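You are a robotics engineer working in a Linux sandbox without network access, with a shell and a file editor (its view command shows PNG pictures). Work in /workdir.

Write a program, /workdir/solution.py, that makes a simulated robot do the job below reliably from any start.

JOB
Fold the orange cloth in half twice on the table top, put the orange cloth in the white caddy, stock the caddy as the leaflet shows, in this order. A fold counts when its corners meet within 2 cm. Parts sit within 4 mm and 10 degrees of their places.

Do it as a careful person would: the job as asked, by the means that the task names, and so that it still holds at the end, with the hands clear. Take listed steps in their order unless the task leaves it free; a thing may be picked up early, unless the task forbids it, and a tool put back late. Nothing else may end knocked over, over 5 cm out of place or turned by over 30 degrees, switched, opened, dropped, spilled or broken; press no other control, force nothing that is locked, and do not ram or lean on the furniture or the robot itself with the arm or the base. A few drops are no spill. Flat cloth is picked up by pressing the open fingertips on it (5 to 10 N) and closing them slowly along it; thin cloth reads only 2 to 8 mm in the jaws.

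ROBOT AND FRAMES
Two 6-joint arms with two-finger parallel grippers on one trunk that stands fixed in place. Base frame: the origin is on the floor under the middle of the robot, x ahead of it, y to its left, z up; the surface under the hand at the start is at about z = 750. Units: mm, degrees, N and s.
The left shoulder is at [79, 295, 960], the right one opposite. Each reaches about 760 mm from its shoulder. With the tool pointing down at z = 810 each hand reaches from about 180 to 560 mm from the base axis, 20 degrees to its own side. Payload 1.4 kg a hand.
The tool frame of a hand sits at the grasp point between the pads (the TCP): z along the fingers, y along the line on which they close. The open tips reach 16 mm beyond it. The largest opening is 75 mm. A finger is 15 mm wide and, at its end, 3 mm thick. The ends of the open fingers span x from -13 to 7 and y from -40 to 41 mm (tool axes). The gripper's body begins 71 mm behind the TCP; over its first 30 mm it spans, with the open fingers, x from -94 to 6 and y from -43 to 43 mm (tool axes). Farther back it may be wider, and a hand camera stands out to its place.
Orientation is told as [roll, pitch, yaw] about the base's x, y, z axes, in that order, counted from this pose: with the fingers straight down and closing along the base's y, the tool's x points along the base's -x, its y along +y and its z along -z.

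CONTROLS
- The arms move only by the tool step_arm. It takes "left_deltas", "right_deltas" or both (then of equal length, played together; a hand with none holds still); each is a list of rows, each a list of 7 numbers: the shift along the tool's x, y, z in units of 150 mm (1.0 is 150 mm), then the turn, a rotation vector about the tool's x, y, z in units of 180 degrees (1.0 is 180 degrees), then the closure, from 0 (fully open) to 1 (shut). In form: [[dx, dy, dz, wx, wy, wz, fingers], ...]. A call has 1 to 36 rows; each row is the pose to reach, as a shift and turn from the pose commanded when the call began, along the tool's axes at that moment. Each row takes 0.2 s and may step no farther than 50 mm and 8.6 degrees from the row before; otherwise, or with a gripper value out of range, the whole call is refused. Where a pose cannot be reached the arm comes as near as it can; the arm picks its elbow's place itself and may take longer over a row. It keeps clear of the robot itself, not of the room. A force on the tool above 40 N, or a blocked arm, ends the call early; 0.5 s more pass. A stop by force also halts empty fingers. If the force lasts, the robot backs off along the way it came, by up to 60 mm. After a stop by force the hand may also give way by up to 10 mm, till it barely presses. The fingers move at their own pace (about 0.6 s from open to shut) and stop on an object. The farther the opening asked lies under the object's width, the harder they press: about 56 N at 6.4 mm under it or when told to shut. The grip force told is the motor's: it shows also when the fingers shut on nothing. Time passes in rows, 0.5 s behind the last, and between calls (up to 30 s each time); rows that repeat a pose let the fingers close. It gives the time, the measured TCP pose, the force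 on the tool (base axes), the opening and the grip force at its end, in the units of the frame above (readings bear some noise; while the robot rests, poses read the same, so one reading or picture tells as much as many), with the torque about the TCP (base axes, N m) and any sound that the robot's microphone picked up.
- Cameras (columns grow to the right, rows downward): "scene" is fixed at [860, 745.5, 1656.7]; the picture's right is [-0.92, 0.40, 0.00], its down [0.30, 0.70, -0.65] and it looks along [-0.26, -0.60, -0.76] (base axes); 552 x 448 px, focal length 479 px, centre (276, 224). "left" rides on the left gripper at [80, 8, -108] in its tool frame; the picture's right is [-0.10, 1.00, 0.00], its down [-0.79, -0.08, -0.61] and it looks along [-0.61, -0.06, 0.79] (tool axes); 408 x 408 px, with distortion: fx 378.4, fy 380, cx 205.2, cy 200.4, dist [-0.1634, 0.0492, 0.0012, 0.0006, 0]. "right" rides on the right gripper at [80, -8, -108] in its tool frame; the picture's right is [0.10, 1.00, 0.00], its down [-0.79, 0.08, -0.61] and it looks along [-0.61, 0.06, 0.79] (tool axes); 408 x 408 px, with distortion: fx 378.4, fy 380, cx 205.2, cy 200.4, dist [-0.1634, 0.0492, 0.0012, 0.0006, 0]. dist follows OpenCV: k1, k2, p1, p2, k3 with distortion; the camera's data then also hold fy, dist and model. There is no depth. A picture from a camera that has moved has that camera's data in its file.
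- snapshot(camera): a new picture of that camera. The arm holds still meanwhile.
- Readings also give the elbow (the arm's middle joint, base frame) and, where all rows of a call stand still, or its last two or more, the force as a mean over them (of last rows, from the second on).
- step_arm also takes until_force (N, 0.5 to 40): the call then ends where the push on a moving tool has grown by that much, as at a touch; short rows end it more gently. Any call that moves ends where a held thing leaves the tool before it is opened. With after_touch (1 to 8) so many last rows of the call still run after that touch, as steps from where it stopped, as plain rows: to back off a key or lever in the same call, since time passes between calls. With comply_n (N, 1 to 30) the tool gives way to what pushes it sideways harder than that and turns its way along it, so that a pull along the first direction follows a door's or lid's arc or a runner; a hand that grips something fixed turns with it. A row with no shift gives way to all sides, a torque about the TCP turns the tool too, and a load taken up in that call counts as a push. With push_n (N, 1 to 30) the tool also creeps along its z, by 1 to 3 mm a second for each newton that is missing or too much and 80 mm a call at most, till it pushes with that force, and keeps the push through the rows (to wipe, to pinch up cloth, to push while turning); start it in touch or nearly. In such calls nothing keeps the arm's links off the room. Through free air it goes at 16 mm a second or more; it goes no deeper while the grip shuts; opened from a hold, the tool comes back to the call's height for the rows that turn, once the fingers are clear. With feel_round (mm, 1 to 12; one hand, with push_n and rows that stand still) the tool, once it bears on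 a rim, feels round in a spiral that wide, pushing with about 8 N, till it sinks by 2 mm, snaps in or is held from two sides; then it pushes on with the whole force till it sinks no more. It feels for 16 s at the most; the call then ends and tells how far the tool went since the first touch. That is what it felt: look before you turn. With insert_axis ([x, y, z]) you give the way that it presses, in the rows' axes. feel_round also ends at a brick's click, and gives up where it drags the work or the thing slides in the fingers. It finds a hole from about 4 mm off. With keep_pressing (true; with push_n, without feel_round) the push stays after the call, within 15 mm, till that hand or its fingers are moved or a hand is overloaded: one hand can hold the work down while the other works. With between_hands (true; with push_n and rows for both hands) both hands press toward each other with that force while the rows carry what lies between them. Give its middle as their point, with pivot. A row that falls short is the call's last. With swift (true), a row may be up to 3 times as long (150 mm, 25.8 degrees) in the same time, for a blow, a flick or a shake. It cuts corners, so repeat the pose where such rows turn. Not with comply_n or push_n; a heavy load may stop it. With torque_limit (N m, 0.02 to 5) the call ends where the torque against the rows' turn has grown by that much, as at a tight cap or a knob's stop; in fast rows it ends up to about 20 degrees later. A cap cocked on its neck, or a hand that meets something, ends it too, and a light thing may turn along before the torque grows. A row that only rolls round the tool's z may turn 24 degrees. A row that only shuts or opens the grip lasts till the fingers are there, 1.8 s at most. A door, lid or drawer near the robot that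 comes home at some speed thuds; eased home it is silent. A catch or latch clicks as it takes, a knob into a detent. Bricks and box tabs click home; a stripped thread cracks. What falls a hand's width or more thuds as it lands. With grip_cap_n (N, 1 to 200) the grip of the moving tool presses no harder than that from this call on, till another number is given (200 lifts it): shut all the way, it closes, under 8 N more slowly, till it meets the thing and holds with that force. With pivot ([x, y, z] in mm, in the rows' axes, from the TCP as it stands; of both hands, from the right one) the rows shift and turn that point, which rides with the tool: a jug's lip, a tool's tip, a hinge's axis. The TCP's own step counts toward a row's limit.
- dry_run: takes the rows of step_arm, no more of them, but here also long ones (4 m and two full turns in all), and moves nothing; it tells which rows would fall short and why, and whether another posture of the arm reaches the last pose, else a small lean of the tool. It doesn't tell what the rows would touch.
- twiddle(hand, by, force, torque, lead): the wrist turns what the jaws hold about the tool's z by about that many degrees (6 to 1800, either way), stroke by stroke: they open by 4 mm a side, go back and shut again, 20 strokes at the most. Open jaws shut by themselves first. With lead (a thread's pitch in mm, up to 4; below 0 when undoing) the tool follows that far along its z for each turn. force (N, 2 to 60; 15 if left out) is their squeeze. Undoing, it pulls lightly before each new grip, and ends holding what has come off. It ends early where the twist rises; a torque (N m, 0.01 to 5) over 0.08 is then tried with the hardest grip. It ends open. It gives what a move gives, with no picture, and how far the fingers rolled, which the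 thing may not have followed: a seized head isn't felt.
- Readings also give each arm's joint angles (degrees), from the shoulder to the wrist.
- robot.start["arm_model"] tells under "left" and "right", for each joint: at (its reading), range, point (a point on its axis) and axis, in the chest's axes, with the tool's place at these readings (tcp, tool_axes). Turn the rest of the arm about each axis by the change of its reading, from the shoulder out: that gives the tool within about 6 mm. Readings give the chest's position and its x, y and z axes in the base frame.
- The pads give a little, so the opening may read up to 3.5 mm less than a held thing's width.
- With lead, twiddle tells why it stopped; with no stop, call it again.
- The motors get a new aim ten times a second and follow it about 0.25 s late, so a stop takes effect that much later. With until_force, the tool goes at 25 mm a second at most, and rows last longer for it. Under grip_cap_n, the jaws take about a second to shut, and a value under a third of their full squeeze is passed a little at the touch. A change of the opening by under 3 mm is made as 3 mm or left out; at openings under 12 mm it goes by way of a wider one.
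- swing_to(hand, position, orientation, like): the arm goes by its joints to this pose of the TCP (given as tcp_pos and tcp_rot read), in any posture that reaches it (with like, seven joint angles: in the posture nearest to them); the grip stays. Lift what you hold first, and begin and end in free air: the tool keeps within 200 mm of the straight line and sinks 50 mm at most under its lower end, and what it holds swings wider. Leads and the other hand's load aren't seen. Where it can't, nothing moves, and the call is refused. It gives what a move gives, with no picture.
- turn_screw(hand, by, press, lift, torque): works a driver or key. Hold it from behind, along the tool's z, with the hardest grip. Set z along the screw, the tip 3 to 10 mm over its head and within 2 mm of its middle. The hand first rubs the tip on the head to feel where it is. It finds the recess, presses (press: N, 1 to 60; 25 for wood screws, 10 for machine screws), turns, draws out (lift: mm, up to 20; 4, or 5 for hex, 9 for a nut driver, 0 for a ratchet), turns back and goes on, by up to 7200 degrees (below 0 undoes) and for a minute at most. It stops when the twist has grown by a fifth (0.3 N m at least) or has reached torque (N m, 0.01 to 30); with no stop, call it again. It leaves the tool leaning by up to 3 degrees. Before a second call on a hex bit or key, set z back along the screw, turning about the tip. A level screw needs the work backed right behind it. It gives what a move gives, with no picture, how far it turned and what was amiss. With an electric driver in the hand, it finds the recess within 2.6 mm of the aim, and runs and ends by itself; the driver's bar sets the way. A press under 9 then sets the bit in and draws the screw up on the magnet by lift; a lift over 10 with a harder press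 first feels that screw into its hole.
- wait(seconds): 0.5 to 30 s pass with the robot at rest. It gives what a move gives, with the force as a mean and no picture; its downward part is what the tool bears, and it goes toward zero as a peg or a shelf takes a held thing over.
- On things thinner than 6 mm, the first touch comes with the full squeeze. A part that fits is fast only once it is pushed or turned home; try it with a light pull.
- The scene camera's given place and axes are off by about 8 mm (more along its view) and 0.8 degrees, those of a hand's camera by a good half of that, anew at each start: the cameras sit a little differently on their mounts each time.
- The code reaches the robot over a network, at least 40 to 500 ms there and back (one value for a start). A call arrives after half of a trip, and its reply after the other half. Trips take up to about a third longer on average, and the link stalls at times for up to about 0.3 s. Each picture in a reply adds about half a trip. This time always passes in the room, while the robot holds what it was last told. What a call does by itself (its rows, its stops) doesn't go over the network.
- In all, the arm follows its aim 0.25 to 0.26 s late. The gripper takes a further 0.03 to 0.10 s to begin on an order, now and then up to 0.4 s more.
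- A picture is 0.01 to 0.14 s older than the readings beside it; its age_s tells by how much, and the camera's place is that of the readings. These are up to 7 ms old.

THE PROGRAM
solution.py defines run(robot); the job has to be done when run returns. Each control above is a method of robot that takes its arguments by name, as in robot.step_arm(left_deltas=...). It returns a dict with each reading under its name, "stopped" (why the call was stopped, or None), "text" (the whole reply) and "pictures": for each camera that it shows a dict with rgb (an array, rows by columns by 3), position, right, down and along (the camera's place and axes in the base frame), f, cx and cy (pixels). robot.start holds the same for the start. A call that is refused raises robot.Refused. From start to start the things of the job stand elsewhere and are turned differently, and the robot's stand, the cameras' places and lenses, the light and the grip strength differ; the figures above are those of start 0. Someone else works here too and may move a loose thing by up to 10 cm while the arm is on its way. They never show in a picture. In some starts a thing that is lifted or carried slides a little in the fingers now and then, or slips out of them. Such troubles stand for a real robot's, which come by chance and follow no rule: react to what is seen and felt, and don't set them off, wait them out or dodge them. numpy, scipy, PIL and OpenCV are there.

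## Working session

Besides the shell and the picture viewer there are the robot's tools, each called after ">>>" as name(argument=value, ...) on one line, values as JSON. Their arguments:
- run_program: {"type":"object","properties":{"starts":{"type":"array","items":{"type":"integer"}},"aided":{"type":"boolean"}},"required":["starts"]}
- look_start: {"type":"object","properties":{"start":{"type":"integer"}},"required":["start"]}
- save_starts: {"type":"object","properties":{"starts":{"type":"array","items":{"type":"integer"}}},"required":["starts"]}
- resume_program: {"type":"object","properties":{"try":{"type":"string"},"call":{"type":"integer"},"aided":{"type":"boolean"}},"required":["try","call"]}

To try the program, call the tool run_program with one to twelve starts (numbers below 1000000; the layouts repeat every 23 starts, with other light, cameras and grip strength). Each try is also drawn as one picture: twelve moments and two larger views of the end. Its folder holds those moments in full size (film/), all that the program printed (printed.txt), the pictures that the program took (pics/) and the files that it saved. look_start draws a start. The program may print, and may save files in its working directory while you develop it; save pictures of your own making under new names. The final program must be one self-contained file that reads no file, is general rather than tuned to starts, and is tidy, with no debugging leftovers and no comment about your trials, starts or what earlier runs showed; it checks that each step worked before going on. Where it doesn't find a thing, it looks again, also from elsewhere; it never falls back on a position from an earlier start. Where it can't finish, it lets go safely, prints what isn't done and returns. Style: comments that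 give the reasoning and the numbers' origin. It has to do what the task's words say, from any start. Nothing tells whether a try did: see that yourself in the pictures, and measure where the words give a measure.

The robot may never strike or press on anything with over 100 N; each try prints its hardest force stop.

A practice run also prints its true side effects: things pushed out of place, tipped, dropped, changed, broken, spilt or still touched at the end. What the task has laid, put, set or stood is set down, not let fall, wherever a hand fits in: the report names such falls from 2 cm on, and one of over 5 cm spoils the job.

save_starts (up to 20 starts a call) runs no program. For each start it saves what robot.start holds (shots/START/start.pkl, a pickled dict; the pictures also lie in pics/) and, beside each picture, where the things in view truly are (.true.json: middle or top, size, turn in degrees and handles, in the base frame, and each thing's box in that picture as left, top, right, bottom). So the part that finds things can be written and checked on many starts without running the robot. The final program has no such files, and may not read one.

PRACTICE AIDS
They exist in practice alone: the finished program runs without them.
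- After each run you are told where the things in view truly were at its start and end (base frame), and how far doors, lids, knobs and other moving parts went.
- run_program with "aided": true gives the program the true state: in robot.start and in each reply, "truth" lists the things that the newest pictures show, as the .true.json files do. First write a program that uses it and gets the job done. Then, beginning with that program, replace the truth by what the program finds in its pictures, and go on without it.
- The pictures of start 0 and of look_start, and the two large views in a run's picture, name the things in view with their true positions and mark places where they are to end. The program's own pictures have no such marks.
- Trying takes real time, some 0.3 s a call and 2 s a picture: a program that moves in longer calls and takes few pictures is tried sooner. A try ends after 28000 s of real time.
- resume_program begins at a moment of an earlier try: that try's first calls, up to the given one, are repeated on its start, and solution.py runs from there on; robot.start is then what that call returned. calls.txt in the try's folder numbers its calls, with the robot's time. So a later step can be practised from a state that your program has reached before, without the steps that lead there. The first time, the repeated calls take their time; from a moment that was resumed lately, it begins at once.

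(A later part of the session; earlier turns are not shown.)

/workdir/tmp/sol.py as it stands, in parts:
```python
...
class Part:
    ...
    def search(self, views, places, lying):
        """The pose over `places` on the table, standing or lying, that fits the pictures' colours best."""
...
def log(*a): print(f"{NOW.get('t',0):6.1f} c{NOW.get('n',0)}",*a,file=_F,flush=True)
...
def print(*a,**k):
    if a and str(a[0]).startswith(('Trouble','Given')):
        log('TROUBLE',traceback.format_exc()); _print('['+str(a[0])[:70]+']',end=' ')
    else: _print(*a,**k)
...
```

```bash
cd /workdir; python tmp/g2.py 079; cat src/90_run.py; ls -d tries/079* 2>/dev/null | head; ls
```

```text
relative to the mean of the inner two: bottom, second, top; x toward the crease, y inward
A 2727 0 ta -1 2 | first   1, 14   4,  1   1,  8 | drag   0, -0   0,  0   2, -2 | sc   2, -2   0,  0   2, -4 | laid  -0,  4  -0,  0  -0, -2 | free   2,-16  -1, -1   6, -5 | tot   4,-14  -0,  0   8,-14
A 2739 0 ta  1 4 | first -13, 17  -8,  9   6,  2 | drag   1, -1   1, -1   3, -2 | sc   4, -2   1,  1   4,  4 | laid  33,-14   0,  0  -2, -4 | free   3, -3   0,  1   3,-11 | tot  41,-20   2,  2   8,-14
A 2730 1 ta -1 2 | first  -3, -6   0,  4  13,-16 | drag   0,  0   0, -0   2, -2 | sc   4, -3   0, -1  -1,  0 | laid   2, -3   0,  2   0, -4 | free  -6, -2   0,  0   0, -6 | tot   0, -8   1,  1   1,-11
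A 2754 1 ta -1 2 | first  -4,  4  -2,  2   8, -4 | drag   0,  1   0,  0   1,  0 | sc   4, -6   0, -2   4,  4 | laid   2,  4   0,  2  -0, -6 | free  -3,  2   0,  1   3,-10 | tot   2,  0   1,  1   8,-11
B 2720 0 ta -1 2 | first  -8, 10  -4,  1  -2,  9 | drag   2, -2   1, -0   2,  0 | sc   4,-12   0, -2   4, -1 | laid  -1,  5   0,  2   0, -4 | free   0,  3   2,  1   4, -7 | tot   6, -6   3,  0  11,-12
B 2740 0 ta -1 2 | first   2, -6   4,  2   0,  0 | drag   1, -0   0, -0   0, -0 | sc   2,  0   0,  0   2, -0 | laid   0,  0   0,  0   0, -2 | free  -3, -4   0, -2   1, -0 | tot  -0, -4   0, -1   2, -3
B 2714 1 ta -1 2 | first  -4,  6   2,  3  10, -9 | drag   0,  0  -0,  0   0,  0 | sc   2, -4   2, -2  -4,  2 | laid   0,  4  -0,  1   0, -3 | free   0,  0  -0,  2   8,-12 | tot   4,  0   0,  1   5,-13
B 2727 2 tr -1 3 | first  -0,  2   0,  3  20,-13 | drag   0,  1   0, -1   0,  1 | sc   1,  1   0,  0  -1,  0 | laid  -2,  2   0,  0  -1, -5 | free  -0,  4  -2,  2   8,  0 | tot  -2,  8  -2,  0   6, -4
C 2730 0 ta -1 2 | first  -2,  0  -0,  2   6, -4 | drag  -0,  1   0,  1   0,  1 | sc   4, -4   0, -1   0,  0 | laid   2, -3   0,  1  -1, -3 | free  -6, -1  -0,  2   8,-10 | tot  -0, -7   0,  3   8,-12
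C 2745 0 ta -1 2 | first  -2,  4   0,  0  -1,  4 | drag   4, -0   2, -0   0,  0 | sc   3, -1   1,  0   3, -1 | laid  -0,  0  -0,  1  -2, -3 | free  -2, -1   0,  2   8, -5 | tot   4, -2   3,  2  10, -8
C 2715 1 ta -1 2 | first  -2,  3  -2,  2  -2, -3 | drag   1, -0   2,  0   1, -0 | sc   3, -1   1,  0   0,  0 | laid   1,  1   0,  0   0, -2 | free  -2, -4  -1,  2   9,-10 | tot   3, -4   2,  3  10,-12
C 2726 1 ta  1 2 | first  -5, -6  -2,  3  23,-16 | drag  -0,  1  -0,  0   0,  0 | sc   2, -2   1, -3   0,  5 | laid  -2,  8   0,  1  -1, -4 | free   4, -2  -0,  2   2, -6 | tot   4,  4   0,  0   2, -6
C 2714 2 tr -1 2 | first  -0,  6   2,  4  14,-22 | drag  -1,  0   0,  0   0, -1 | sc  -2, -0  -0, -0  -0,  2 | laid  -4, 10   0,  0  -5,  6 | free   4,  1   0,  0  16, -8 | tot  -3, 10   0,  0  10, -1
C 2733 2 tr -1 2 | first  -2, -2   0, -2  20,-10 | drag  -0,  0  -0,  0   0,  0 | sc   4,-10   0, -1  -2, -3 | laid   0,  6   0,  0  -1,  1 | free  -2,  4   0,  0   8, -4 | tot   1,  0   0,  0   5, -6
C 2739 2 tr  1 3 | first  22, -6  -6, 11  22,-16 | drag  -4,  4  -2, -0   2,  2 | sc -14,  4   0, -2   1, 10 | laid  31, 22   2,  2   0, -8 | free   6, -8  -0,  0   2,-10 | tot  18, 20  -0, -1   6, -6
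D 2733 0 ta -1 2 | first   4, -1   2, -2  -2,  5 | drag   0,  0   0,  0   0,  0 | sc   1,  2   2,  1   0, -4 | laid   0, -1  -0,  0  -0, -2 | free  -3, -2  -2, -2  10, -2 | tot  -2, -2  -0, -0  10, -8
D 2754 0 ta -1 2 | first  -3,  3  -2,  2  -3,  8 | drag   0,  0   0,  0   2,  0 | sc   2, -4   0, -1   4, -2 | laid   1,  2   0,  2   0, -2 | free  -3,  2   0,  0   6, -7 | tot  -0,  0   0,  0  12,-12
D 2720 1 ta -1 2 | first  -2,  4  -0,  2  10, -2 | drag   0,  1   0,  0   2, -1 | sc   4,-12  -1, -3   1,  1 | laid   0,  2   0,  2  -1, -4 | free  -5,  8   0,  2   6, -6 | tot  -1,  0  -1,  0   8,-10
D 2739 1 ta  1 2 | first  28, -4  -6, 10  14,-12 | drag  -2,  2  -0, -1   4, -1 | sc  -3,  8   1, -0  -1,  4 | laid   0, -0   0,  0   0, -4 | free  -1,-12  -1,  2   4, -4 | tot  -6, -2  -0,  0   8, -4
D 2715 2 tr -1 2 | first   0, -1   0,  5   8,-15 | drag   0,  1   0,  0   2,  0 | sc   2, -2   1,  0  -3,  2 | laid   1,  1   0,  0   0, -2 | free  -4,  2  -1,  2   7, -6 | tot  -1,  2   0,  2   6, -6
D 2726 2 tr  1 5 | first  -1, -2  -2,  4  25,-22 | drag   0, -4  -0,  0   0, -2 | sc   2, -8  -2, -6   4,  4 | laid  -0,  1  -0,  2  -0, -8 | free  -0,  4   0,  2   2,  6 | tot   2, -6  -2, -0   7,  2
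D 2730 2 tr -1 6 | first  -3,-14   1,  6  14,-28 | drag   0, -2  -1,  0   2, -2 | sc   2,  4  -2, -2  -2,  2 | laid   0,  1   1,  1   0, -4 | free   0, -2  -1,  2  10, -0 | tot   2,  2  -2,  2  10, -6
D 2740 2 tr -1 2 | first  -2, -8   2,  1   8, -6 | drag   0, -0   0,  0   2, -2 | sc   3, -1   0, -1  -2, -2 | laid   0, -0   0,  0   0, -2 | free  -2,  2  -0,  0   4,  0 | tot   2, -0   0,  0   4, -4
E 2714 0 ta -1 2 | first  -6,  8  -0,  2  -0,  2 | drag   2,  0   2, -0   0,  0 | sc   4, -4   2, -0   0, -6 | laid   0,  2   0,  0  -1, -1 | free  -3,  0  -1,  2  10, -5 | tot   2, -2   3,  1  10,-11
E 2726 0 ta  1 2 | first  -6,  2  -2,  3  14,-10 | drag   0, -1   0, -1   1,  1 | sc   2,  1   0,  1   0, -3 | laid  -0,  1   0,  0  -0, -2 | free   0, -9  -1,  0   8, -2 | tot   2, -8  -0,  0   8, -6
E 2727 1 ta -1 2 | first   6,  0   4,  1  10, -6 | drag   0,  2   0,  0   1,  0 | sc  -1,  0   0,  0   1, -2 | laid   0,  3   0,  2   0, -4 | free  -5, -3  -3,  0   8, -1 | tot  -6,  2  -3,  2  10, -7
E 2740 1 ta -1 4 | first   2,-10   5,  0   3, -2 | drag   1,  0  -1,  1   0,  1 | sc   0,  6   0,  1   2, -1 | laid   0, -1   0,  0  -1, -3 | free  -5, -4  -2, -2   4, -0 | tot  -4,  2  -2,  0   4, -4
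E 2720 2 tr -1 2 | first  -4,  4  -2,  2  18,-12 | drag  -1, -0   0,  0   1, -0 | sc   1, -6  -1, -1  -1, -2 | laid   8, -8   0,  2   0, -4 | free  -4,  8   3, -4   2,  4 | tot   4, -6   2, -4   2, -2
E 2745 2 tr -1 2 | first  -3,  3   1,  4  17,-11 | drag   0,  1   0,  0   2, -1 | sc   1, -4  -1, -0   1, -4 | laid   0, -0   0,  0  -0, -0 | free  -2,  6  -0, -0   6,  4 | tot   0,  2  -1, -0   9, -2
F 2715 0 ta -1 2 | first  -0,  2  -2,  0  -6,  3 | drag   2,  1   0,  1   1, -1 | sc  -1,  2   2,  1  -5, -2 | laid  -0,  0  -0,  0   0, -2 | free  -2, -2  -2,  0   8, -1 | tot  -2,  1   0,  2   4, -6
F 2757 0 ta -1 2 | first   5,  1   5, -1  -5,  7 | drag  -0, -0   0, -0   0, -2 | sc  -1,  4   1,  2  -3, -3 | laid  -0,  0  -0,  0   0, -1 | free  -8,-10  -2, -2  17, -2 | tot -10, -6  -1, -1  15, -8
F 2733 1 ta -1 4 | first   2, -2   2, -2   7, -2 | drag  -1,  0   0,  0   3, -2 | sc   1,  2   0,  2   1, -2 | laid  -0,  0   0,  0  -0, -2 | free  -4, -2  -2, -2  10, -2 | tot  -4,  0  -2,  1  13, -8
F 2745 1 ta -1 2 | first   2,  1   3,  3   9, -5 | drag   1,  0   0,  0   1, -2 | sc   0,  2   0,  2   0, -2 | laid  -0,  0  -0, -0  -0, -4 | free  -6, -1  -2,  0   8,  1 | tot  -5,  2  -2,  1   8, -6
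F 2754 2 tr -1 2 | first  -2,  4  -0,  4  16,-14 | drag   0,  0   0, -0   1, -2 | sc  -1, -4   0,  1  -1, -4 | laid   0,  1  -0,  1   2, -3 | free  -4,  2  -2, -2  14,  2 | tot  -4, -1  -2,  0  16, -6
A 4 mean   0,  0   0, -0   2, -2 |   4, -3   0, -1   2,  1 |   9, -2   0,  1  -1, -4 |  -1, -5  -0,  0   3, -8 |  12,-11   1,  1   6,-12   sd tot  17,  8   1,  1   3,  1
B 4 mean   1, -0   0, -0   1,  0 |   2, -4   1, -1   0,  0 |  -1,  3  -0,  1  -0, -3 |  -1,  0  -0,  1   5, -5 |   2, -0   0,  0   6, -8   sd tot   3,  5   2,  1   3,  5
C 7 mean  -0,  1   0,  0   1,  0 |  -0, -2   0, -1   0,  2 |   4,  6   0,  1  -1, -2 |   0, -2  -0,  1   8, -8 |   4,  3   1,  1   7, -7   sd tot   6,  9   1,  2   3,  4
D 8 mean  -0, -0  -0,  0   2, -1 |   2, -2   0, -1   0,  0 |   0,  1   0,  1  -0, -3 |  -2,  0  -1,  1   6, -2 |  -1, -1  -1,  1   8, -6   sd tot   3,  3   1,  1   2,  4
E 6 mean   0,  0   0,  0   1,  0 |   1, -1   0,  0   0, -3 |   1, -0   0,  1  -0, -2 |  -3, -0  -1, -1   6, -0 |  -0, -2  -0, -0   7, -5   sd tot   3,  4   2,  2   3,  3
F 5 mean   0,  0   0,  0   1, -2 |  -0,  1   1,  2  -2, -2 |  -0,  0  -0,  0   0, -2 |  -5, -3  -2, -1  11, -0 |  -5, -1  -2,  1  11, -7   sd tot   3,  3   1,  1   5,  1


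# ------------------------------------------------------------------ the job

class Job:
    """The steps in their order, each checked, and tried again where it has gone wrong."""

    def __init__(self, robot):
        self.survey = Survey(robot)
        self.room, self.kit = self.survey.room, Kit(self.survey)
        self.cloth, self.stocking = Cloth(self.kit), Stocking(self.kit)
        # A picture that shows too little can also upset a fit.
        self.mishaps = Trouble, robot.Refused, ValueError, cv2.error
        self.undone = ["first fold", "second fold", "cloth in the caddy",
                       *[f"{part.name} in its hole" for part in self.kit.parts]]

    def attempt(self, step, part=None, tries=5):
        """Runs a step, which may concern a part, until it succeeds or has had its tries."""
        trouble = None
        for _ in range(tries):
            try:
                if trouble is not None:
                    self.recover(trouble, part)
                return step() if part is None else step(part)
            except self.mishaps as new:
                print(f"Trouble: {new}")
                trouble = new
        raise trouble

    def recover(self, trouble, part):
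        kit = self.kit
        self.cloth.after_trouble()
        kit.after_trouble()
        if isinstance(trouble, Crowded):
            kit.seek_places()
        if kit.part is not None and (kit.part is not part or isinstance(trouble, Awkward)):
            kit.set_down(kit.free_spots(kit.part))
        if isinstance(trouble, Cramped):
            kit.make_room(part)

    def clear_cloth(self):
        """Takes the bottles off the cloth and out of the hands' way."""
        kit = self.kit
        for part in sorted(kit.parts, key=lambda part: self.room.local(part.pose[0])[0]):
            if not part.slim and (part.upright or self.room.local(part.balls()[:, :3])[:, 0].min() < CLOTH_END):
                try:
                    self.attempt(kit.clear, part)
                except self.mishaps:
                    if part.pose is None or not part.upright:    # one that stands can be worked round
                        raise

    def fold_and_put_in(self):
        cloth, room = self.cloth, self.room
        # The parts topple at a touch, and so they do when their board is pushed.
        room.berth, room.boxes["board"] = 8, [box(room.frame, (420, TABLE_END), (5, 260), (0, BOARD))]
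        self.attempt(cloth.first_fold, tries=3)
        self.undone.remove("first fold")
        self.attempt(cloth.second_fold, tries=2)
        if self.attempt(cloth.corners_meet):
            self.undone.remove("second fold")
        self.attempt(lambda: self.stocking.locate(cloth.hands[LEFT]))
        self.attempt(cloth.put_in, tries=2)
        if not self.attempt(cloth.is_in):
            raise Trouble("the cloth does not lie in the tray")
        self.undone.remove("cloth in the caddy")
        room.berth = 0
        del room.boxes["board"]

    def each(self, step, parts, tries):
        """Runs a step for each part. Those that fail have a second turn, when the others are out of their way."""
        for _ in range(2):
            failed = []
            for part in parts:
                try:
                    self.attempt(step, part, tries)
                except self.mishaps:
                    failed.append(part)
                    self.let_go()
            parts = failed if len(failed) < len(parts) else []

    def stock(self):
        kit = self.kit
        # Until the caddy is drawn there, the cloth's place gives room to turn a lying bottle round.
        kit.cloth_is_gone()
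        self.each(kit.clear, [part for part in kit.parts[::-1] if not part.slim and not part.upright], 4)
        self.undone.append("caddy back in its place")
        self.attempt(self.stocking.bring)
        self.each(self.stocking.stock, kit.parts, 6)
        self.undone = [step for step in self.undone if step not in [f"{part.name} in its hole" for part in kit.seated]]
        self.attempt(self.stocking.put_back)
        self.undone.remove("caddy back in its place")

    def work(self):
        self.attempt(self.survey.begin, tries=2)
        self.attempt(self.kit.begin, tries=2)
        self.clear_cloth()
        self.fold_and_put_in()
        self.stock()

    def let_go(self):
        """Sets down whatever a hand still holds."""
        self.attempt(lambda: self.recover(None, None), tries=3)

    def withdraw(self):
        self.let_go()
        for arm in self.kit.arms:
            self.attempt(lambda: self.room.park(arm), tries=2)


def run(robot):
    job = Job(robot)
    for stage in (job.work, job.withdraw):
        try:
            stage()
        except job.mishaps as trouble:
            print(f"Given up: {trouble}")
    print("Not done: " + ", ".join(job.undone) if job.undone else "The job is done.")
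an1.py
an10.py
an11.py
an2.py
an3.py
an4.py
an5.py
an6.py
an7.py
an8.py
an9.py
exp
fake.py
fakeall.sh
h4.sh
lay.py
mk.sh
mont.py
old
pics
runs
shots
show.py
solution.py
src
start0
t_caddy.py
t_survey.py
tab.py
tl.sh
tmp
zoom.py
```

```bash
cd /workdir; ls runs | tail -30; cat tmp/g2.py; for d in runs/079_*; do echo $d; grep -n -i -E "plan|lay|turn|jaws|F2|F1" $d/printed.txt | cut -c1-220 | head -14; done | head -120
```

```text
077_start2726
077_start2727
077_start2730
077_start2733
077_start2735
077_start2736
078_start2739
078_start2740
078_start2741
078_start2744
078_start2745
078_start2746
078_start2748
078_start2751
078_start2752
078_start2754
078_start2755
078_start2757
079_start2714
079_start2715
079_start2720
079_start2726
079_start2727
079_start2730
079_start2733
079_start2739
079_start2740
079_start2745
079_start2754
079_start2757
import sys,glob,re
import numpy as np
np.set_printoptions(suppress=True,precision=0,linewidth=220)
def T(l):
    m=l[l.rindex(' T ')+3:].split()[:4]
    return np.array([[float(x) for x in c.split(',')] for c in m])
R=[]
for f in sorted(glob.glob(f'runs/{sys.argv[1]}_start*/log.txt')):
    L=open(f).read().split('\n'); st=int(re.search(r'start(\d+)',f).group(1))
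    idx=[i for i,l in enumerate(L) if 'VARIANT' in l]+[len(L)]
    for n,(a,b) in enumerate(zip(idx,idx[1:])):
        name,where,side=L[a].split('VARIANT')[1].split(); side=int(side)
        o=[3,0,1,2] if side==-1 else [2,1,0,3]; m=np.array((-side,1,1))
        seg=L[a:b]
        ms=[l for l in seg if '## measure' in l and ' T ' in l]
        S={t:[l for l in seg if 'STATE '+t in l and ' T ' in l] for t in ('scooped','laid','free')}
        if not all(S.values()): continue
        st_=[T(ms[0]),T(ms[-1])]+[T(S[t][-1]) for t in ('scooped','laid','free')]
        st_=[s[o]*m for s in st_]
        sc=[l for l in seg if '## scoop' in l][-1]
        R.append((name,st,n,where,side,st_,len(ms),sc[sc.index('## scoop'):].replace('array','').replace(' ','')[12:]))
R.sort(key=lambda r:(r[0],r[2]))
f=lambda P:' '.join('%3.0f,%3.0f'%tuple(p) for p in P)
rel=lambda s:(s[:,:2]-s[1:3,:2].mean(0))[[0,1,3]]
print('relative to the mean of the inner two: bottom, second, top; x toward the crease, y inward')
for name,st,n,where,side,s,k,sc in R:
    print(name,st,n,where[:2],'%2d'%side,k,'| first',f(rel(s[0])),'| drag',f(rel(s[1])-rel(s[0])),'| sc',f(rel(s[2])-rel(s[1])),'| laid',f(rel(s[3])-rel(s[2])),'| free',f(rel(s[4])-rel(s[3])),'| tot',f(rel(s[4])-rel(s[0])))
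for name in 'ABCDEF':
    D=np.array([[rel(s[i+1])-rel(s[i]) for i in range(4)]+[rel(s[4])-rel(s[0])] for nm,_,_,_,_,s,_,_ in R if nm==name])
    print(name,len(D),'mean',' | '.join(f(d) for d in D.mean(0)),'  sd tot',f(D[:,-1].std(0)))
runs/079_start2714
1:found 40| clear 64| s 2.8 2.8 F1 1 [10, 8] 162| s 6.0 F2 [9, 4, 4, 9, 0, 12] 235| s 8.0 E [7, 13, 7, 20, 13, 9] 282| s 8.8 B [4, 24, 9, 31, 28, 10] 322| s 8.8 C [14, 32, 9, 48, 34, 20] 365| Not done: first fold, second
runs/079_start2715
1:found 48| clear 76| s 2.4 2.4 F1 1 [2, 9] 187| s 4.9 F2 [2, 9, 3, 6, 6, 3] 263| s 8.9 F [2, 4, 5, 6, 5, 7] 312| s 8.9 C [6, 13, 10, 16, 21, 4] 365| s 7.8 D [6, 20, 13, 26, 31, 8] 416| Not done: first fold, second fold,
runs/079_start2720
1:found 40| clear 69| s 2.5 2.5 F1 1 [10, 8] 145| s 5.5 F2 [10, 11, 7, 7, 8, 16] 205| s 8.9 B [4, 9, 3, 14, 11, 7] 256| s 8.7 D [4, 19, 4, 27, 24, 8] 320| s 8.6 E [1, 26, 4, 23, 22, 4] 385| Not done: first fold, second f
runs/079_start2726
1:found 39| clear 39| s 2.5 2.5 F1 1 [14, 6] 130| s 4.2 F2 [15, 5, 6, 24, 9, 20] 196| s 8.8 E [25, 9, 7, 30, 8, 31] 234| s 8.8 C [29, 6, 8, 32, 3, 37] 275| s 8.2 D [33, 12, 10, 34, 5, 43] 363| Not done: first fold, secon
runs/079_start2727
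1:found 60| clear 87| s 2.7 3.0 F1 1 [15, 4] 192| s 4.6 F2 [13, 10, 8, 6, 8, 16] 265| s 8.7 A [2, 14, 7, 7, 9, 9] 308| s 8.6 E [1, 22, 6, 25, 25, 5] 352| s 8.6 B [6, 26, 8, 37, 34, 14] 419| Not done: first fold, second f
runs/079_start2730
1:found 47| clear 135| s 2.5 2.3 F1 1 [5, 13] 214| s 4.2 F2 [2, 5, 4, 9, 8, 4] 287| s 8.7 C [12, 18, 8, 19, 25, 4] 331| s 7.6 A [21, 26, 11, 21, 36, 9] 375| s 75.0 s 8.0 D [20, 33, 16, 32, 47, 5] 486| Not done: first fol
runs/079_start2733
1:found 45| clear 70| s 2.5 2.8 F1 1 [1, 13] 202| s 5.5 F2 [1, 3, 6, 8, 8, 6] 279| s 9.0 D [0, 10, 6, 6, 6, 6] 320| s 9.0 F [3, 23, 3, 23, 21, 5] 392| s 8.1 C [1, 30, 3, 29, 29, 4] 439| Not done: first fold, second fold,
runs/079_start2739
1:found 50| clear 50| s 2.3 2.7 F1 1 [5, 11] 159| s 4.6 F2 [11, 9, 24, 24, 33, 16] 230| s 8.0 A [9, 37, 24, 16, 24, 30] 310| s 8.4 D [15, 32, 26, 10, 15, 38] 360| s 74.9 s 8.4 C [24, 47, 25, 39, 41, 47] 439| Not done: fi
runs/079_start2740
1:found 45| clear 45| s 2.6 2.6 F1 1 [7, 10] 200| s 4.5 F2 [7, 4, 9, 6, 4, 8] 270| s 10.6 B [10, 9, 10, 7, 3, 11] 315| s 8.8 E [10, 12, 5, 9, 9, 7] 391| s 8.6 D [9, 16, 6, 10, 14, 7] 438| Not done: first fold, second fol
runs/079_start2745
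1:found 51| clear 51| s 2.4 2.9 F1 1 [2, 6] 190| s 6.4 F2 [3, 4, 1, 1, 2, 4] 261| s 8.6 C [2, 12, 8, 9, 10, 6] 307| s 9.0 F [4, 20, 8, 24, 22, 7] 354| s 8.8 E [3, 28, 7, 35, 32, 9] 401| Not done: first fold, second fold,
runs/079_start2754
1:found 51| clear 79| s 2.6 2.2 F1 1 [3, 7] 174| s 5.9 F2 [1, 11, 6, 5, 6, 7] 244| s 8.5 D [2, 7, 6, 14, 12, 8] 296| s 8.9 A [1, 19, 7, 25, 25, 7] 366| s 8.9 F [3, 34, 9, 45, 43, 11] 441| Not done: first fold, second fol
runs/079_start2757
1:found 49| clear 104| s 2.6 3.2 F1 1 [2, 10] 198| s 4.5 F2 [2, 6, 10, 12, 13, 10] 262| s 8.0 F [9, 14, 9, 16, 6, 7] 304| s 61.8 s 67.5 s 73.3 s 74.9 [Given up: the folded cloth could not be taken] Not done: first fold, 
```

```bash
cd /workdir; ls -t tmp/*.py | head -20; cat exp/hooks.py | head -90
```

```text
tmp/g2.py
tmp/sol.py
tmp/lib.py
tmp/m78.py
tmp/ends.py
tmp/tidy078.py
tmp/rp2.py
tmp/e91.py
tmp/rp3.py
tmp/e90.py
tmp/rp1.py
tmp/replay.py
tmp/good077.py
tmp/e92.py
tmp/mkres.py
tmp/g1.py
tmp/q2.py
tmp/e1.py
tmp/q1.py
tmp/p1.py
TN=dict(zip(OUTLINES,('sealed blue spray','small refill bottle','small water bottle','orange funnel','neck brush')))
def P(part): return None if part.pose is None else (loc(part.pose[0]),part.pose[1][:,2].round(2))
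def hook(cls,name,show):
    f=getattr(cls,name)
    def g(s,*a,**k):
        t=time.process_time(); r=f(s,*a,**k); log('##',name,*show(s,r,*a),f'{time.process_time()-t:.1f}s'); return r
    setattr(cls,name,g)
def tl(l): return round(np.degrees(np.arctan2(-l[1][2,0],-l[1][2,2])))
hook(Kit,'check',lambda s,r,p,v,pose,*a:(p.name,round(r[1],2),loc(r[0][0]),r[0][0]-pose[0],p.level))
hook(Kit,'plan',lambda s,r,p,*a:(p.name,r and (r[0].side,tl(r[1]),r[1][0].round(),loc(r[2][0]))))
hook(Kit,'in_hand',lambda s,r,v,*a:(r,s.hold[0],round(heading(s.hold[1][::-2,2]),1),loc(s.held[0])))
hook(Stocking,'sight_seat',lambda s,r,p,*a:(None if r is None else (r-s.seat(p),loc(r)),))
hook(Stocking,'sits',lambda s,r,p,v,*a:(p.name,r))
hook(Stocking,'wall_grip',lambda s,r,*a:(r[0].side,r[1][0],tl(r[1])))
hook(Stocking,'locate',lambda s,r,*a:(s.spot(),))
def true_frame():
    if 'F' not in NOW:
        c=next((c for c in (find(t,'white caddy','top') for t in [NOW['robot'].start.get('truth')]+[e['truth'] for e in LOG]) if c),None)
        if c is None: return NOW['S'].room.frame
        f=flat_pose(vec(*c['top'][:2],c['yaw'])); NOW['F']=carried(f,-170*Y),f[1]
    return NOW['F']
def TC(truth=None):
    c=find(truth or NOW['truth'],'orange cloth')
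    if c is None: return None
    F=true_frame(); C=(vec(*c['own_corners'])-F[0])@F[1]
    if 'idx' not in NOW: NOW['idx']=[int((C[:,:2]@d).argmax()) for d in((-1,-1),(1,-1),(1,1),(-1,1))]
    return C[NOW['idx']]
def TS():
    if not NOW['robot'].start.get('truth'): return ''
    C=TC(); return '' if C is None else 'T '+' '.join(','.join(str(round(x)) for x in c) for c in C)
def state(tag,arm=None):
    if not NOW['robot'].start.get('truth'): return
    if arm: NOW['S'].picture(arm)
    else: scene()
    log('STATE',tag,len(LOG)-1,TS())
def gaps(n):
    C=TC(); return None if C is None else [round(norm((C[i]-C[j])[:2])) for i,j in((0,3),(1,2),(0,1),(2,3),(0,2),(1,3))[:n]]
hook(Cloth,'measure',lambda s,r,*a:(s.corners.ravel(),TS()))
hook(Cloth,'rim_below',lambda s,r,*a:(len(r[0]),TS()))
hook(Cloth,'has_moved',lambda s,r,*a:(r,))
hook(Cloth,'plan_turn',lambda s,r,*a:(s.inset,round(r[0],1),a[0],r[1].side,r[2],r[3]))
hook(Cloth,'seek',lambda s,r,*a:(r,))
hook(Cloth,'lay',lambda s,r,*a:(a[1],))
hook(Cloth,'choose',lambda s,r,*a:(round(r[0],1),))
hook(Cloth,'drag',lambda s,r,*a:(a[0].ravel(),a[1].ravel()))
_cc=cloth_corner
def cloth_corner(*a):
    r=_cc(*a); log('corner',a[1:],r); return r
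_scoop=Cloth.scoop
def scoop(s,takes,wary):
    r=_scoop(s,takes,wary); log('## scoop',r,[(a.side[0],t[0],t[1],a.gap,s.tip(a),s.hooks.get(a)) for a,t in takes.items()]); print('s',*[a.gap for a in takes],end=' ')
    state('scooped',next(iter(takes)))
    return r
Cloth.scoop=scoop
_lg=Cloth.let_go
def let_go(s,jaws,*r):
    state('laid '+str([(s.tip(a),s.hooks[a],s.jaws(a.pose[1],jaws[a])) for a in jaws]).replace('array',''),next(iter(jaws)))
    _lg(s,jaws,*r); state('free',next(iter(jaws)))
Cloth.let_go=let_go
_con=Room.contrive
def contrive(s,w,*a):
    r=_con(s,w,*a); d={a.side[0]:(loc(w[a][0]).round(),turn_of(w[a][1].T@r[a][1]).round(),round(float(s.strain(a,r[a],4,('left','right'))),1)) for a in w}
    d={k:v for k,v in d.items() if abs(v[1]).max()>4 or v[2]>1}
    if d: log('  contrive',str(d).replace('array',''))
    return r
Room.contrive=contrive
def attempt(K,part,f):
    for k in range(4):
        try: return f(part)
        except Cramped as e: log('CRAMPED',e); print('[cramped]',end=' '); K.make_room(part)
        except Trouble as e: log('TROUBLE',traceback.format_exc()); print(f'[{e}]',end=' '); K.after_trouble()
    raise Trouble('gave up')
```

```bash
cd /workdir; cat > tmp/g3.py <<'E'
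import sys,glob,re
import numpy as np
def T(l):
    m=l[l.rindex(' T ')+3:].split()[:4]
    return np.array([[float(x) for x in c.split(',')] for c in m])
rows=[]
for pat in sys.argv[1:]:
  for f in sorted(glob.glob(f'runs/{pat}_start*/log.txt')):
    L=open(f).read().split('\n'); st=int(re.search(r'start(\d+)',f).group(1))
    pt=[i for i,l in enumerate(L) if '## plan_turn' in l]
    lays=[i for i,l in enumerate(L) if '## lay' in l]
    if len(lays)<2: continue
    i=[k for k in pt if k<lays[-1]][-1]
    p=L[i][L[i].index('plan_turn')+9:]
    ms=[l for l in L[lays[-1]:] if '## measure' in l and ' T ' in l]
    if not ms: continue
    t=T(ms[0]); side=-int(p.split()[2])
    o=[3,0,1,2] if side==-1 else [2,1,0,3]; s=(t[o]*(-side,1,1))[:,:2]
    s-=s[:2].mean(0)
    laid=[l for l in L[:lays[-1]] if 'STATE laid' in l][-1]
    print(pat,st,st%23,p[:-5].ljust(58),'bot',s[0].round(),'third',s[2].round(),'top',s[3].round(),'half',s[2:].mean(0).round())
E
python tmp/g3.py 079 076 075 074 073
```

```text
079 2714 0  22.0 1.4 1 left [ 35. -10.  -1.] [70.  17.1  1. ]         bot [-3.  3.] third [ 4. -7.] top [ 3. -3.] half [ 4. -5.]
079 2715 1  22.0 0.5 1 left [ 40. -10.  -1.] [70.  15.6  1. ]         bot [0. 1.] third [ 2. -1.] top [-6.  2.] half [-2.  0.]
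079 2720 6  22.0 10.6 1 right [ 35. -10.  -1.] [50.  14.3  1. ]       bot [-2.  4.] third [10. -6.] top [4. 4.] half [ 7. -2.]
079 2726 12  22.0 15.8 -1 left [45. 10.  1.] [ 45.  -12.9  -1. ]       bot [-2. -0.] third [ 6. -6.] top [ 18. -12.] half [12. -9.]
079 2727 13  22.0 42.0 1 left [ 30. -40.  -1.] [70. 42.  1.]           bot [-2.  6.] third [-6. -8.] top [-2.  0.] half [-4. -4.]
079 2730 16  31.0 8.7 1 left [ 30. -10.  -1.] [60.  18.1  1. ]         bot [-1. -0.] third [ 2. -2.] top [ 7. -6.] half [ 4. -4.]
079 2733 19  22.0 0.7 1 left [ 40. -10.  -1.] [70.  17.9  1. ]         bot [0. 0.] third [-6.  4.] top [-6.  6.] half [-6.  5.]
079 2739 2  22.0 15.8 -1 left [45. 10.  1.] [ 45.  -14.4  -1. ]       bot [-2.  4.] third [ 18. -22.] top [ 16. -11.] half [ 18. -16.]
079 2740 3  22.0 0.6 1 left [ 40. -10.  -1.] [70.  18.9  1. ]         bot [-1. -4.] third [-8.  0.] top [-3.  2.] half [-6.  2.]
079 2745 8  22.0 1.0 1 left [ 35. -10.  -1.] [70.  16.4  1. ]         bot [-1.  2.] third [ 1. -2.] top [0. 2.] half [ 0. -0.]
079 2754 17  22.0 12.0 1 right [ 35. -10.  -1.] [50.  16.8  1. ]       bot [-0.  0.] third [ 4. -4.] top [-0.  6.] half [2. 0.]
079 2757 20  22.0 38.3 1 left [ 30. -40.  -1.] [70. 42.  1.]           bot [0. 1.] third [-10.   1.] top [-10.   7.] half [-10.   4.]
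```

```bash
cd /workdir; for s in 2726 2739 2745; do echo == $s; awk '/plan_turn/{n=NR} {a[NR]=$0} /VARIANT/{exit} END{for(i=n;i<=NR;i++) print a[i]}' runs/079_start$s/log.txt | grep -E "plan_turn|scoop|seek|rim_below|laid|free|## lay|measure|corner|contrive" | cut -c1-260; done
```

```text
== 2726
 161.9 c87 ## plan_turn 22.0 15.8 -1 left [45. 10.  1.] [ 45.  -12.9  -1. ] 2.7s
 168.5 c89 PIC 30 left scoop
 168.5 c89 corner (-1,) [134.8 -18.1]
 168.5 c89 corner (1,) None
 176.5 c93 ## scoop True [('l', -1, array([45., 10.,  1.]), 4.2, array([159.1,  -1. ,  13.8]), array([-24.3, -16.6]))]
 176.5 c94 PIC 31 left scoop
 176.5 c94 STATE scooped 31 T 145,-6,22 384,-10,11 389,-11,7 151,-15,28
 188.4 c97 ## rim_below 402 T 377,35,74 387,-8,11 393,-8,7 378,34,80 0.0s
 188.4 c97 corner (1,) [387.2  -9.9]
 188.4 c97 ## seek {1: array([387.2,  -9.9])} 0.1s
 192.1 c100 STATE laid [(([363.2, -10.5,  21. ]), ([-24.3, -16. ]), ([ 42.9, -13.4,  -1. ]))] 33 T 384,-17,29 390,-22,11 395,-23,3 385,-20,35
 195.5 c102 STATE free 34 T 389,-27,12 392,-21,7 397,-22,2 376,-34,17
 195.5 c102 ## lay {1: array([387.2,  -9.9])} 0.2s
== 2739
 190.4 c79 ## plan_turn 22.0 15.8 -1 left [45. 10.  1.] [ 45.  -14.4  -1. ] 2.5s
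 197.7 c81 PIC 27 left scoop
 197.7 c81 corner (-1,) [141.1 -16.6]
 197.7 c81 corner (1,) None
 207.4 c85 ## scoop True [('l', -1, array([45., 10.,  1.]), 4.6, array([165. ,  -2.8,  12.6]), array([-23.9, -12.8]))]
 207.4 c86 PIC 28 left scoop
 207.4 c86 STATE scooped 28 T 145,-16,28 384,-6,11 389,3,7 150,-15,25
 220.8 c89 ## rim_below 470 T 378,30,79 386,-4,11 390,5,7 380,36,73 0.0s
 220.8 c89 corner (1,) [392.5  -3.6]
 220.8 c89 ## seek {1: array([392.5,  -3.6])} 0.1s
 225.8 c92 STATE laid [(([369.1,   2.9,  25.9]), ([-23.9, -16. ]), ([ 43.2, -14.5,  -1. ]))] 30 T 385,-10,40 391,-15,10 395,-7,5 388,-3,36
 230.3 c94 STATE free 31 T 374,-33,11 390,-15,9 395,-7,5 376,-22,20
 230.3 c94 ## lay {1: array([392.5,  -3.6])} 0.2s
== 2745
 216.6 c100 ## plan_turn 22.0 1.0 1 left [ 35. -10.  -1.] [70.  16.4  1. ] 2.2s
 223.4 c102 PIC 33 left scoop
 223.4 c102 corner (-1,) None
 223.4 c102 corner (1,) [387.  -17.4]
 236.7 c106 ## scoop True [('l', 1, array([ 35., -10.,  -1.]), 6.4, array([366. ,   2. ,  17.3]), array([ 21.1, -18.3]))]
 236.7 c107 PIC 34 left scoop
 236.7 c107 STATE scooped 34 T 144,-7,9 385,-10,38 384,-12,36 143,-4,3
 250.0 c110 ## rim_below 613 T 143,-5,9 148,31,86 141,37,79 142,-3,3 0.0s
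 250.0 c110 corner (-1,) [141.4  -3.2]
 250.0 c110 ## seek {-1: array([141.4,  -3.2])} 0.1s
 255.8 c113 STATE laid [(([162.5,   7. ,  18.7]), ([ 21.1, -16. ]), ([69.9, 16.3,  1. ]))] 36 T 142,-12,8 147,-15,27 139,-9,27 142,-9,3
 260.7 c115 STATE free 37 T 144,-15,7 144,-16,13 143,-12,20 142,-12,2
 260.7 c115 ## lay {-1: array([141.4,  -3.2])} 0.1s
```

```bash
cd /workdir; awk '/VARIANT B/{p=1} p' runs/079_start2757/log.txt | grep -v -E "corner \(" | cut -c1-230 | head -70; for s in 2727 2714 2720 2730 2726 2740 2745 2757; do echo $s; awk '/VARIANT/{p=1} p' runs/079_start$s/log.txt | grep -E "VARIANT|## scoop|choose" | cut -c1-120 | tail -22 | tr '\n' '|' | sed 's/array//g; s/  */ /g' | cut -c1-900; echo; done
```

```text
 304.1 c153 VARIANT B table -1
 304.1 c153 vantage True 0.05s
 304.1 c153 route (12, np.float64(0.0)) 0.00s
 308.5 c154   go l 18 [235.9  31.4 131.3] e [0.2 1.1 0.4] [0.9 0.2 0.1] F [-0.7  0.1 -0.4] gap 74.9  
 308.5 c155 PIC 48 left measure
 308.5 c155 see_edge True 0.01s
 308.5 c155 ## measure [165.4  15.7 286.9  35.3] T 176,19,15 168,23,19 182,20,30 167,16,3 0.1s
 308.5 c155 ## choose 0.0 0.1s
 308.5 c155 ## choose 9567.0 0.1s
 308.5 c155 route (20, np.float64(0.0)) 0.01s
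 313.5 c156   go l 20 [222.5  61.5  59.8] e [ 3.9 -1.4  0.8] [-0.5 -0.8 -0.6] F [ 2.1  0.6 -0.3] gap 0.0  
 313.5 c157 PIC 49 left g
 313.5 c157 ## has_moved False 0.0s
 315.7 c158   go l 7 [217.6  54.2  15.6] e [ 0.4  2.9 -0.8] [0.8 0.2 0.5] F [0.1 0.  1.3] gap 0.0  
 318.1 c159   go l 8 [217.2  17.6  15.9] e [10.6  0.9  3.7] [-0.2 -2.8  0.3] F [2.9 1.  0.9] gap 0.0  
 319.1 c160   go l 2 [216.8  13.3  16.2] e [0.8 0.8 0.2] [-0.1 -0.2  0. ] F [2.  0.  0.9] gap 0.0  
 320.3 c161   go l 2 [216.7  13.1  14.2] e [ 3.1 -0.1  0.8] [-0.  -0.7 -0.2] F [ 0.3 -0.4  3.6] gap 0.0  
 322.1 c162   go l 6 [212.5  10.6  73.8] e [-2.4  3.8 -0.2] [1.5 0.5 0. ] F [ 0.6  0.4 -0.7] gap 0.0  
 322.1 c162 ## drag [221.   57.4] [221.   15.6] 0.3s
 322.1 c162 vantage True 0.05s
 322.1 c162 route (10, np.float64(0.0)) 0.00s
 324.8 c163   go l 10 [223.7  45.7 129.6] e [ 1.5 -1.3 -1.2] [-0.2 -0.3  0.7] F [-2.3 -1.7 -0.8] gap 74.9  
 324.8 c164 PIC 50 left measure
 324.8 c164 see_edge True 0.02s
 324.8 c164 ## measure [159.9 -21.  282.6 -11.5] T 159,-19,7 160,-15,13 178,-22,18 161,-23,-1 0.1s
 324.8 c164 ## choose 303.4 0.1s
 324.8 c164 ## choose 4861.0 0.1s
 324.8 c164 route (16, np.float64(0.0)) 0.00s
 329.9 c165   go l 21 [205.6  -6.5  82.6] e [-1.2 -0.8 -1.3] [-0.8 -0.1  0.3] F [ 1.4  0.  -1.5] gap 74.9  
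 329.9 c166 PIC 51 left scoop
 329.9 c166 see_edge True 0.01s
 331.9 c167   go l 6 [193.5  -9.5  24.4] e [-4.5 -0.2 12.8] [ 1.6 -2.8  0.2] F [-17.9  -8.6  30.7] gap 74.2  
 333.1 c168   go l 9 [194.9  -8.2  26.9] e [-30.4  -1.8   1.2] [ 2.1 -2.5 -0.1] F [-1.7 -1.5  2.1] gap 74.9 stopped in row 3 (left hand): the force on the tool passed its limit at 42 N (the readings are from after the stop); the c
 334.6 c169   go l 15 [191.2   3.7  33.4] e [ 9.   2.3 -6. ] [ 2.3  2.8 -1. ] F [-1.2 -1.4  3.5] gap 61.8 stopped in row 5 (left hand): the force on the tool passed its limit at 49 N (the readings are from after the stop); the com
 334.6 c169 ## scoop False [('l', -1, array([ 40., -50.,  -1.]), 61.8, array([191.2,   3.7,  33.4]), None)]
 334.6 c170 PIC 52 left scoop
 334.6 c170 STATE scooped 52 T 146,-11,9 148,-7,15 167,-17,23 148,-16,1
 334.6 c170 vantage True 0.04s
 334.6 c170 route (19, np.float64(0.0)) 0.01s
 338.3 c171   go l 14 [197.9  15.2 127.6] e [10.1  4.8 -3.1] [-0.1 -0.7  0. ] F [ 1.1 -0.9 -1.4] gap 74.6  
 338.3 c172 PIC 53 left measure
 338.3 c172 see_edge True 0.01s
 338.3 c172 ## measure [169.9 -15.2 289.1  15.5] T 170,-12,8 173,-9,14 195,-13,18 172,-16,1 0.1s
 338.3 c172 ## choose 0.0 0.1s
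 338.3 c172 ## choose 8141.8 0.1s
 338.3 c172 route (19, np.float64(0.0)) 0.00s
 342.6 c173   go l 17 [220.5  31.5  56.4] e [ 1.6  1.5 -2.6] [-0.4  0.5 -0.6] F [ 1.8  1.  -0.3] gap 0.0  
 342.6 c174 PIC 54 left g
 342.6 c174 ## has_moved False 0.0s
 344.8 c175   go l 7 [223.1  24.6  13.1] e [-2.3 -1.4 -3.9] [-1.2  1.3  0.4] F [ 0.  -0.4  4.8] gap 0.0  
 346.4 c176   go l 5 [219.5  15.1  13.4] e [10.6  3.9  3.5] [ 0.5 -2.2  0.2] F [ 2.1 -0.3  2.5] gap 0.0  
 347.4 c177   go l 2 [219.2  13.2  13.2] e [ 3.3  2.7 -0.2] [ 0.3 -0.7 -0. ] F [2.  0.2 3.1] gap 0.0  
 348.4 c178   go l 2 [219.9   8.6  13.5] e [-0.6  1.9  0.3] [0.3 0.  0.1] F [3.5 0.5 2.8] gap 0.0  
 349.4 c179   go l 2 [219.7   8.8  10.1] e [ 3.   0.2 -0.8] [-0.3 -0.6  0. ] F [-0.6 -0.1  9.3] gap 0.0  
 351.2 c180   go l 6 [213.3  17.6  74.5] e [8.5 6.1 4.5] [ 1.4 -1.  -0.3] F [ 0.1 -0.2 -1. ] gap 0.0  
 351.2 c180 ## drag [221.8  30.1] [221.8  15. ] 0.2s
 351.2 c180 vantage True 0.05s
 351.2 c180 route (8, np.float64(0.0)) 0.00s
 353.5 c181   go l 8 [221.2  23.2 125.6] e [ 4.6  4.6 -5.2] [-0.   0.7  0.7] F [-1.5 -0.7 -0.3] gap 74.9  
 353.5 c182 PIC 55 left measure
 353.5 c182 see_edge True 0.01s
 353.5 c182 ## measure [168.2 -31.6 283.2  12. ] T 164,-25,4 168,-21,12 191,-27,16 167,-28,-4 0.1s
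 353.5 c182 ## choose 316.9 0.1s
 353.5 c182 ## choose 4153.1 0.1s
 353.5 c182 route (15, np.float64(0.0)) 0.00s
 358.5 c183   go l 21 [208.6  -7.7  78.1] e [-2.3  1.9 -5.4] [-2.1  1.   0.1] F [ 0.4 -1.  -1.1] gap 74.9  
 358.5 c184 PIC 56 left scoop
 358.5 c184 see_edge True 0.01s
 358.5 c185 PIC 57 left g
 358.5 c185 ## has_moved False 0.0s
2727
 265.4 c117 VARIANT A table -1| 269.0 c119 ## choose 0.0 0.1s| 269.0 c119 ## choose 14138.4 0.1s| 283.3 c127 ## choose 9.2 0.1s| 283.3 c127 ## choose 5574.8 0.0s| 295.4 c134 ## scoop True [('l', -1, ([40., 20., 1.]), 8.7, ([184.3, -0.2, 25. ]), ([-48.2, -19.9]))]| 308.2 c141 VARIANT E table -1| 311.8 c143 ## choose 0.0 0.1s| 311.8 c143 ## choose 9700.1 0.1s| 326.4 c151 ## choose 9.6 0.1s| 326.4 c151 ## choose 4559.2 0.1s| 338.6 c157 ## scoop True [('l', -1, ([40., 20., 1.]), 8.6, ([189.8, 0.8, 25. ]), ([-36.4, -17.1]))]| 351.6 c164 VARIANT B tray -1| 358.3 c168 ## choose 0.0 0.1s| 358.3 c168 ## choose 9368.3 0.1s| 373.8 c176 ## choose 0.0 0.1s| 373.8 c176 ## choose 6209.1 0.1s| 389.4 c186 ## choose 3.9 0.2s| 389.4 c186 ## choose 31859.2 0.2s| 403.6 c192 ## scoop True [('l', -1, ([40., 10., 1.]), 8.6, ([209.1, 2.5, 24.6]), ([-47.3, -25.9]))]|

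2714
 234.9 c107 VARIANT E table -1| 238.2 c109 ## choose 0.0 0.1s| 238.2 c109 ## choose 1373.5 0.1s| 257.3 c120 ## choose 0.0 0.1s| 257.3 c120 ## choose 8501.7 0.1s| 269.9 c127 ## scoop True [('l', -1, ([50., 0., 1.]), 8.0, ([171.8, 0.9, 22.3]), ([-33.3, -13.6]))]| 282.3 c134 VARIANT B table -1| 285.9 c136 ## choose 0.0 0.1s| 285.9 c136 ## choose 1.9 0.1s| 297.4 c145 ## choose 0.0 0.1s| 297.4 c145 ## choose 3996.3 0.1s| 309.0 c151 ## scoop True [('l', -1, ([50., 0., 1.]), 8.8, ([198.4, 1.4, 24.3]), ([-45.5, -18.7]))]| 321.6 c158 VARIANT C tray -1| 325.2 c160 ## choose 0.0 0.1s| 325.2 c160 ## choose 1.5 0.1s| 336.5 c169 ## choose 1.9 0.1s| 336.5 c169 ## choose 16554.7 0.1s| 349.5 c177 ## scoop True [('l', -1, ([ 50., -20., 1.]), 8.8, ([209.7, 2.3, 22.9]), ([-46.4, -23. ])|

2720
 205.1 c105 VARIANT B table -1| 213.0 c108 ## choose 0.0 0.1s| 213.0 c108 ## choose 0.0 0.1s| 229.8 c121 ## choose 0.1 0.1s| 229.8 c121 ## choose 0.1 0.1s| 243.6 c128 ## scoop True [('l', -1, ([45., 0., -1.]), 8.9, ([182.2, 2. , 27.5]), ([-44.9, -23.5]))]| 256.5 c135 VARIANT D table -1| 264.4 c138 ## choose 0.0 0.1s| 264.4 c138 ## choose 0.0 0.1s| 291.1 c149 ## choose 0.1 0.1s| 291.1 c149 ## choose 0.1 0.1s| 307.5 c157 ## scoop True [('l', -1, ([45., 0., -1.]), 8.7, ([195.8, 2.7, 25.3]), ([-34.9, -17. ]))]| 320.3 c164 VARIANT E tray -1| 330.0 c169 ## choose 0.0 0.1s| 330.0 c169 ## choose 0.0 0.1s| 354.1 c181 ## choose 1.5 0.2s| 354.1 c181 ## choose 3.4 0.2s| 370.0 c188 ## scoop True [('l', -1, ([45., 10., -1.]), 8.6, ([200.2, 2.1, 25.5]), ([-31.5, -14.1]))]|

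2730
 318.0 c158 ## scoop True [('l', -1, ([50., 0., 1.]), 8.7, ([189.7, 0.1, 25.2]), ([-44.7, -17.6]))]| 330.8 c165 VARIANT A table -1| 335.7 c167 ## choose 0.0 0.1s| 335.7 c167 ## choose 0.1 0.1s| 350.6 c176 ## choose 0.0 0.1s| 350.6 c176 ## choose 0.2 0.0s| 362.9 c183 ## scoop True [('l', -1, ([50., 0., -1.]), 7.6, ([201.7, 3.4, 26.2]), ([-44.7, -20.7]))]| 375.3 c190 VARIANT D tray -1| 378.9 c192 ## choose 0.0 0.1s| 378.9 c192 ## choose 0.0 0.1s| 393.0 c201 ## choose 0.0 0.1s| 393.0 c201 ## choose 0.0 0.1s| 406.3 c209 ## choose 0.0 0.1s| 406.3 c209 ## choose 0.0 0.1s| 417.7 c218 ## choose 1.3 0.2s| 417.7 c218 ## choose 690.2 0.2s| 439.2 c225 ## scoop False [('l', -1, ([ 50., -10., 1.]), 75.0, ([191.1, -13.3, 46.9]), None)]| 443.8 c228 ## choose 0.0 0.1s| 443.8 c228 ## choose 0.0 0.1s| 457.1 c238 ## choose 1.4 0.2s| 457.1 c238 ## choose 688.3 0.2s| 471.3 c245 ## scoop True [('l', -1, ([ 50.

2726
 199.0 c104 ## choose 0.2 0.1s| 208.9 c112 ## choose 0.0 0.1s| 208.9 c112 ## choose 0.5 0.1s| 221.4 c119 ## scoop True [('l', 1, ([50., 10., 1.]), 8.8, ([358.5, -0.3, 22.7]), ([ 29.8, -12.5]))]| 233.7 c126 VARIANT C table 1| 238.0 c128 ## choose 0.0 0.1s| 238.0 c128 ## choose 0.2 0.1s| 250.0 c137 ## choose 0.0 0.1s| 250.0 c137 ## choose 1.6 0.0s| 262.4 c144 ## scoop True [('l', 1, ([50., 10., 1.]), 8.8, ([337.6, -0. , 24.6]), ([ 41.9, -20.5]))]| 275.1 c151 VARIANT D tray 1| 279.4 c153 ## choose 0.0 0.1s| 279.4 c153 ## choose 0.2 0.1s| 293.7 c164 ## choose 0.0 0.1s| 293.7 c164 ## choose 0.4 0.1s| 310.3 c177 ## choose 0.0 0.1s| 310.3 c177 ## choose 0.2 0.1s| 321.3 c185 ## choose 0.0 0.1s| 321.3 c185 ## choose 0.3 0.1s| 336.9 c194 ## choose 1.9 0.2s| 336.9 c194 ## choose 10012.8 0.2s| 348.1 c201 ## scoop True [('l', 1, ([ 40., -10., 1.]), 8.2, ([355. , -0.4, 24.4]), ([ 30.9, -16.3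]))|

2740
 269.8 c129 VARIANT B table -1| 274.2 c131 ## choose 0.0 0.1s| 274.2 c131 ## choose 0.6 0.1s| 290.0 c140 ## choose 0.0 0.1s| 290.0 c140 ## choose 1.0 0.1s| 302.8 c147 ## scoop True [('l', -1, ([50., 0., 1.]), 10.6, ([172.4, 1.5, 25.5]), ([-44.4, -20.1]))]| 315.2 c154 VARIANT E table -1| 320.1 c156 ## choose 0.0 0.1s| 320.1 c156 ## choose 0.2 0.1s| 336.1 c165 ## choose 0.0 0.1s| 336.1 c165 ## choose 0.2 0.1s| 351.8 c178 ## choose 0.0 0.1s| 351.8 c178 ## choose 0.2 0.1s| 364.5 c188 ## choose 0.0 0.1s| 364.5 c188 ## choose 0.6 0.1s| 378.1 c195 ## scoop True [('l', -1, ([50., 0., 1.]), 8.8, ([187.1, 0.7, 24.2]), ([-32.9, -21.4]))]| 390.7 c202 VARIANT D tray -1| 395.4 c204 ## choose 0.0 0.1s| 395.4 c204 ## choose 0.2 0.1s| 409.8 c213 ## choose 2.0 0.2s| 409.8 c213 ## choose 3715.9 0.2s| 423.6 c220 ## scoop True [('l', -1, ([ 50., -20., 1.]), 8.6, ([195.3, 1. , 24.9]), ([-31.9, -18.2])|

2745
 260.7 c115 VARIANT C table -1| 264.2 c117 ## choose 0.0 0.1s| 264.2 c117 ## choose 0.8 0.1s| 278.7 c128 ## choose 0.0 0.1s| 278.7 c128 ## choose 5.8 0.1s| 293.0 c135 ## scoop True [('l', -1, ([50., 0., 1.]), 8.6, ([185.3, 0.7, 26. ]), ([-44. , -19.6]))]| 307.1 c142 VARIANT F table -1| 311.2 c144 ## choose 0.0 0.1s| 311.2 c144 ## choose 0.7 0.1s| 326.8 c153 ## choose 0.0 0.1s| 326.8 c153 ## choose 5.8 0.1s| 340.0 c159 ## scoop True [('l', -1, ([50., 0., 1.]), 9.0, ([181.8, 0.8, 22.9]), ([-24.5, -13. ]))]| 354.1 c166 VARIANT E tray -1| 357.8 c168 ## choose 0.0 0.1s| 357.8 c168 ## choose 0.7 0.1s| 372.3 c177 ## choose 2.0 0.2s| 372.3 c177 ## choose 9791.6 0.2s| 385.6 c183 ## scoop True [('l', -1, ([ 50., -20., 1.]), 8.8, ([192.6, 0.4, 23.2]), ([-32.3, -13.5])|

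2757
 264.5 c131 ## choose 0.0 0.1s| 264.5 c131 ## choose 13009.4 0.1s| 279.1 c140 ## choose 89.6 0.1s| 279.1 c140 ## choose 12531.2 0.1s| 290.9 c146 ## scoop True [('l', -1, ([40., 40., 1.]), 8.0, ([148.2, -0.9, 23.4]), ([-20.7, -13.1]))]| 304.1 c153 VARIANT B table -1| 308.5 c155 ## choose 0.0 0.1s| 308.5 c155 ## choose 9567.0 0.1s| 324.8 c164 ## choose 303.4 0.1s| 324.8 c164 ## choose 4861.0 0.1s| 334.6 c169 ## scoop False [('l', -1, ([ 40., -50., -1.]), 61.8, ([191.2, 3.7, 33.4]), None)]| 338.3 c172 ## choose 0.0 0.1s| 338.3 c172 ## choose 8141.8 0.1s| 353.5 c182 ## choose 316.9 0.1s| 353.5 c182 ## choose 4153.1 0.1s| 364.1 c188 ## scoop False [('l', -1, ([ 40., -50., -1.]), 67.5, ([209.2, 13.1, 41.1]), None)]| 371.1 c193 ## choose 324.2 0.1s| 371.1 c193 ## choose 3983.7 0.1s| 380.6 c198 ## scoop False [('l', -1, ([ 40., -50., -1.]), 73.3, ([211.1, 13.1, 43.7]), None)]| 385.8 c201 ## choo
```

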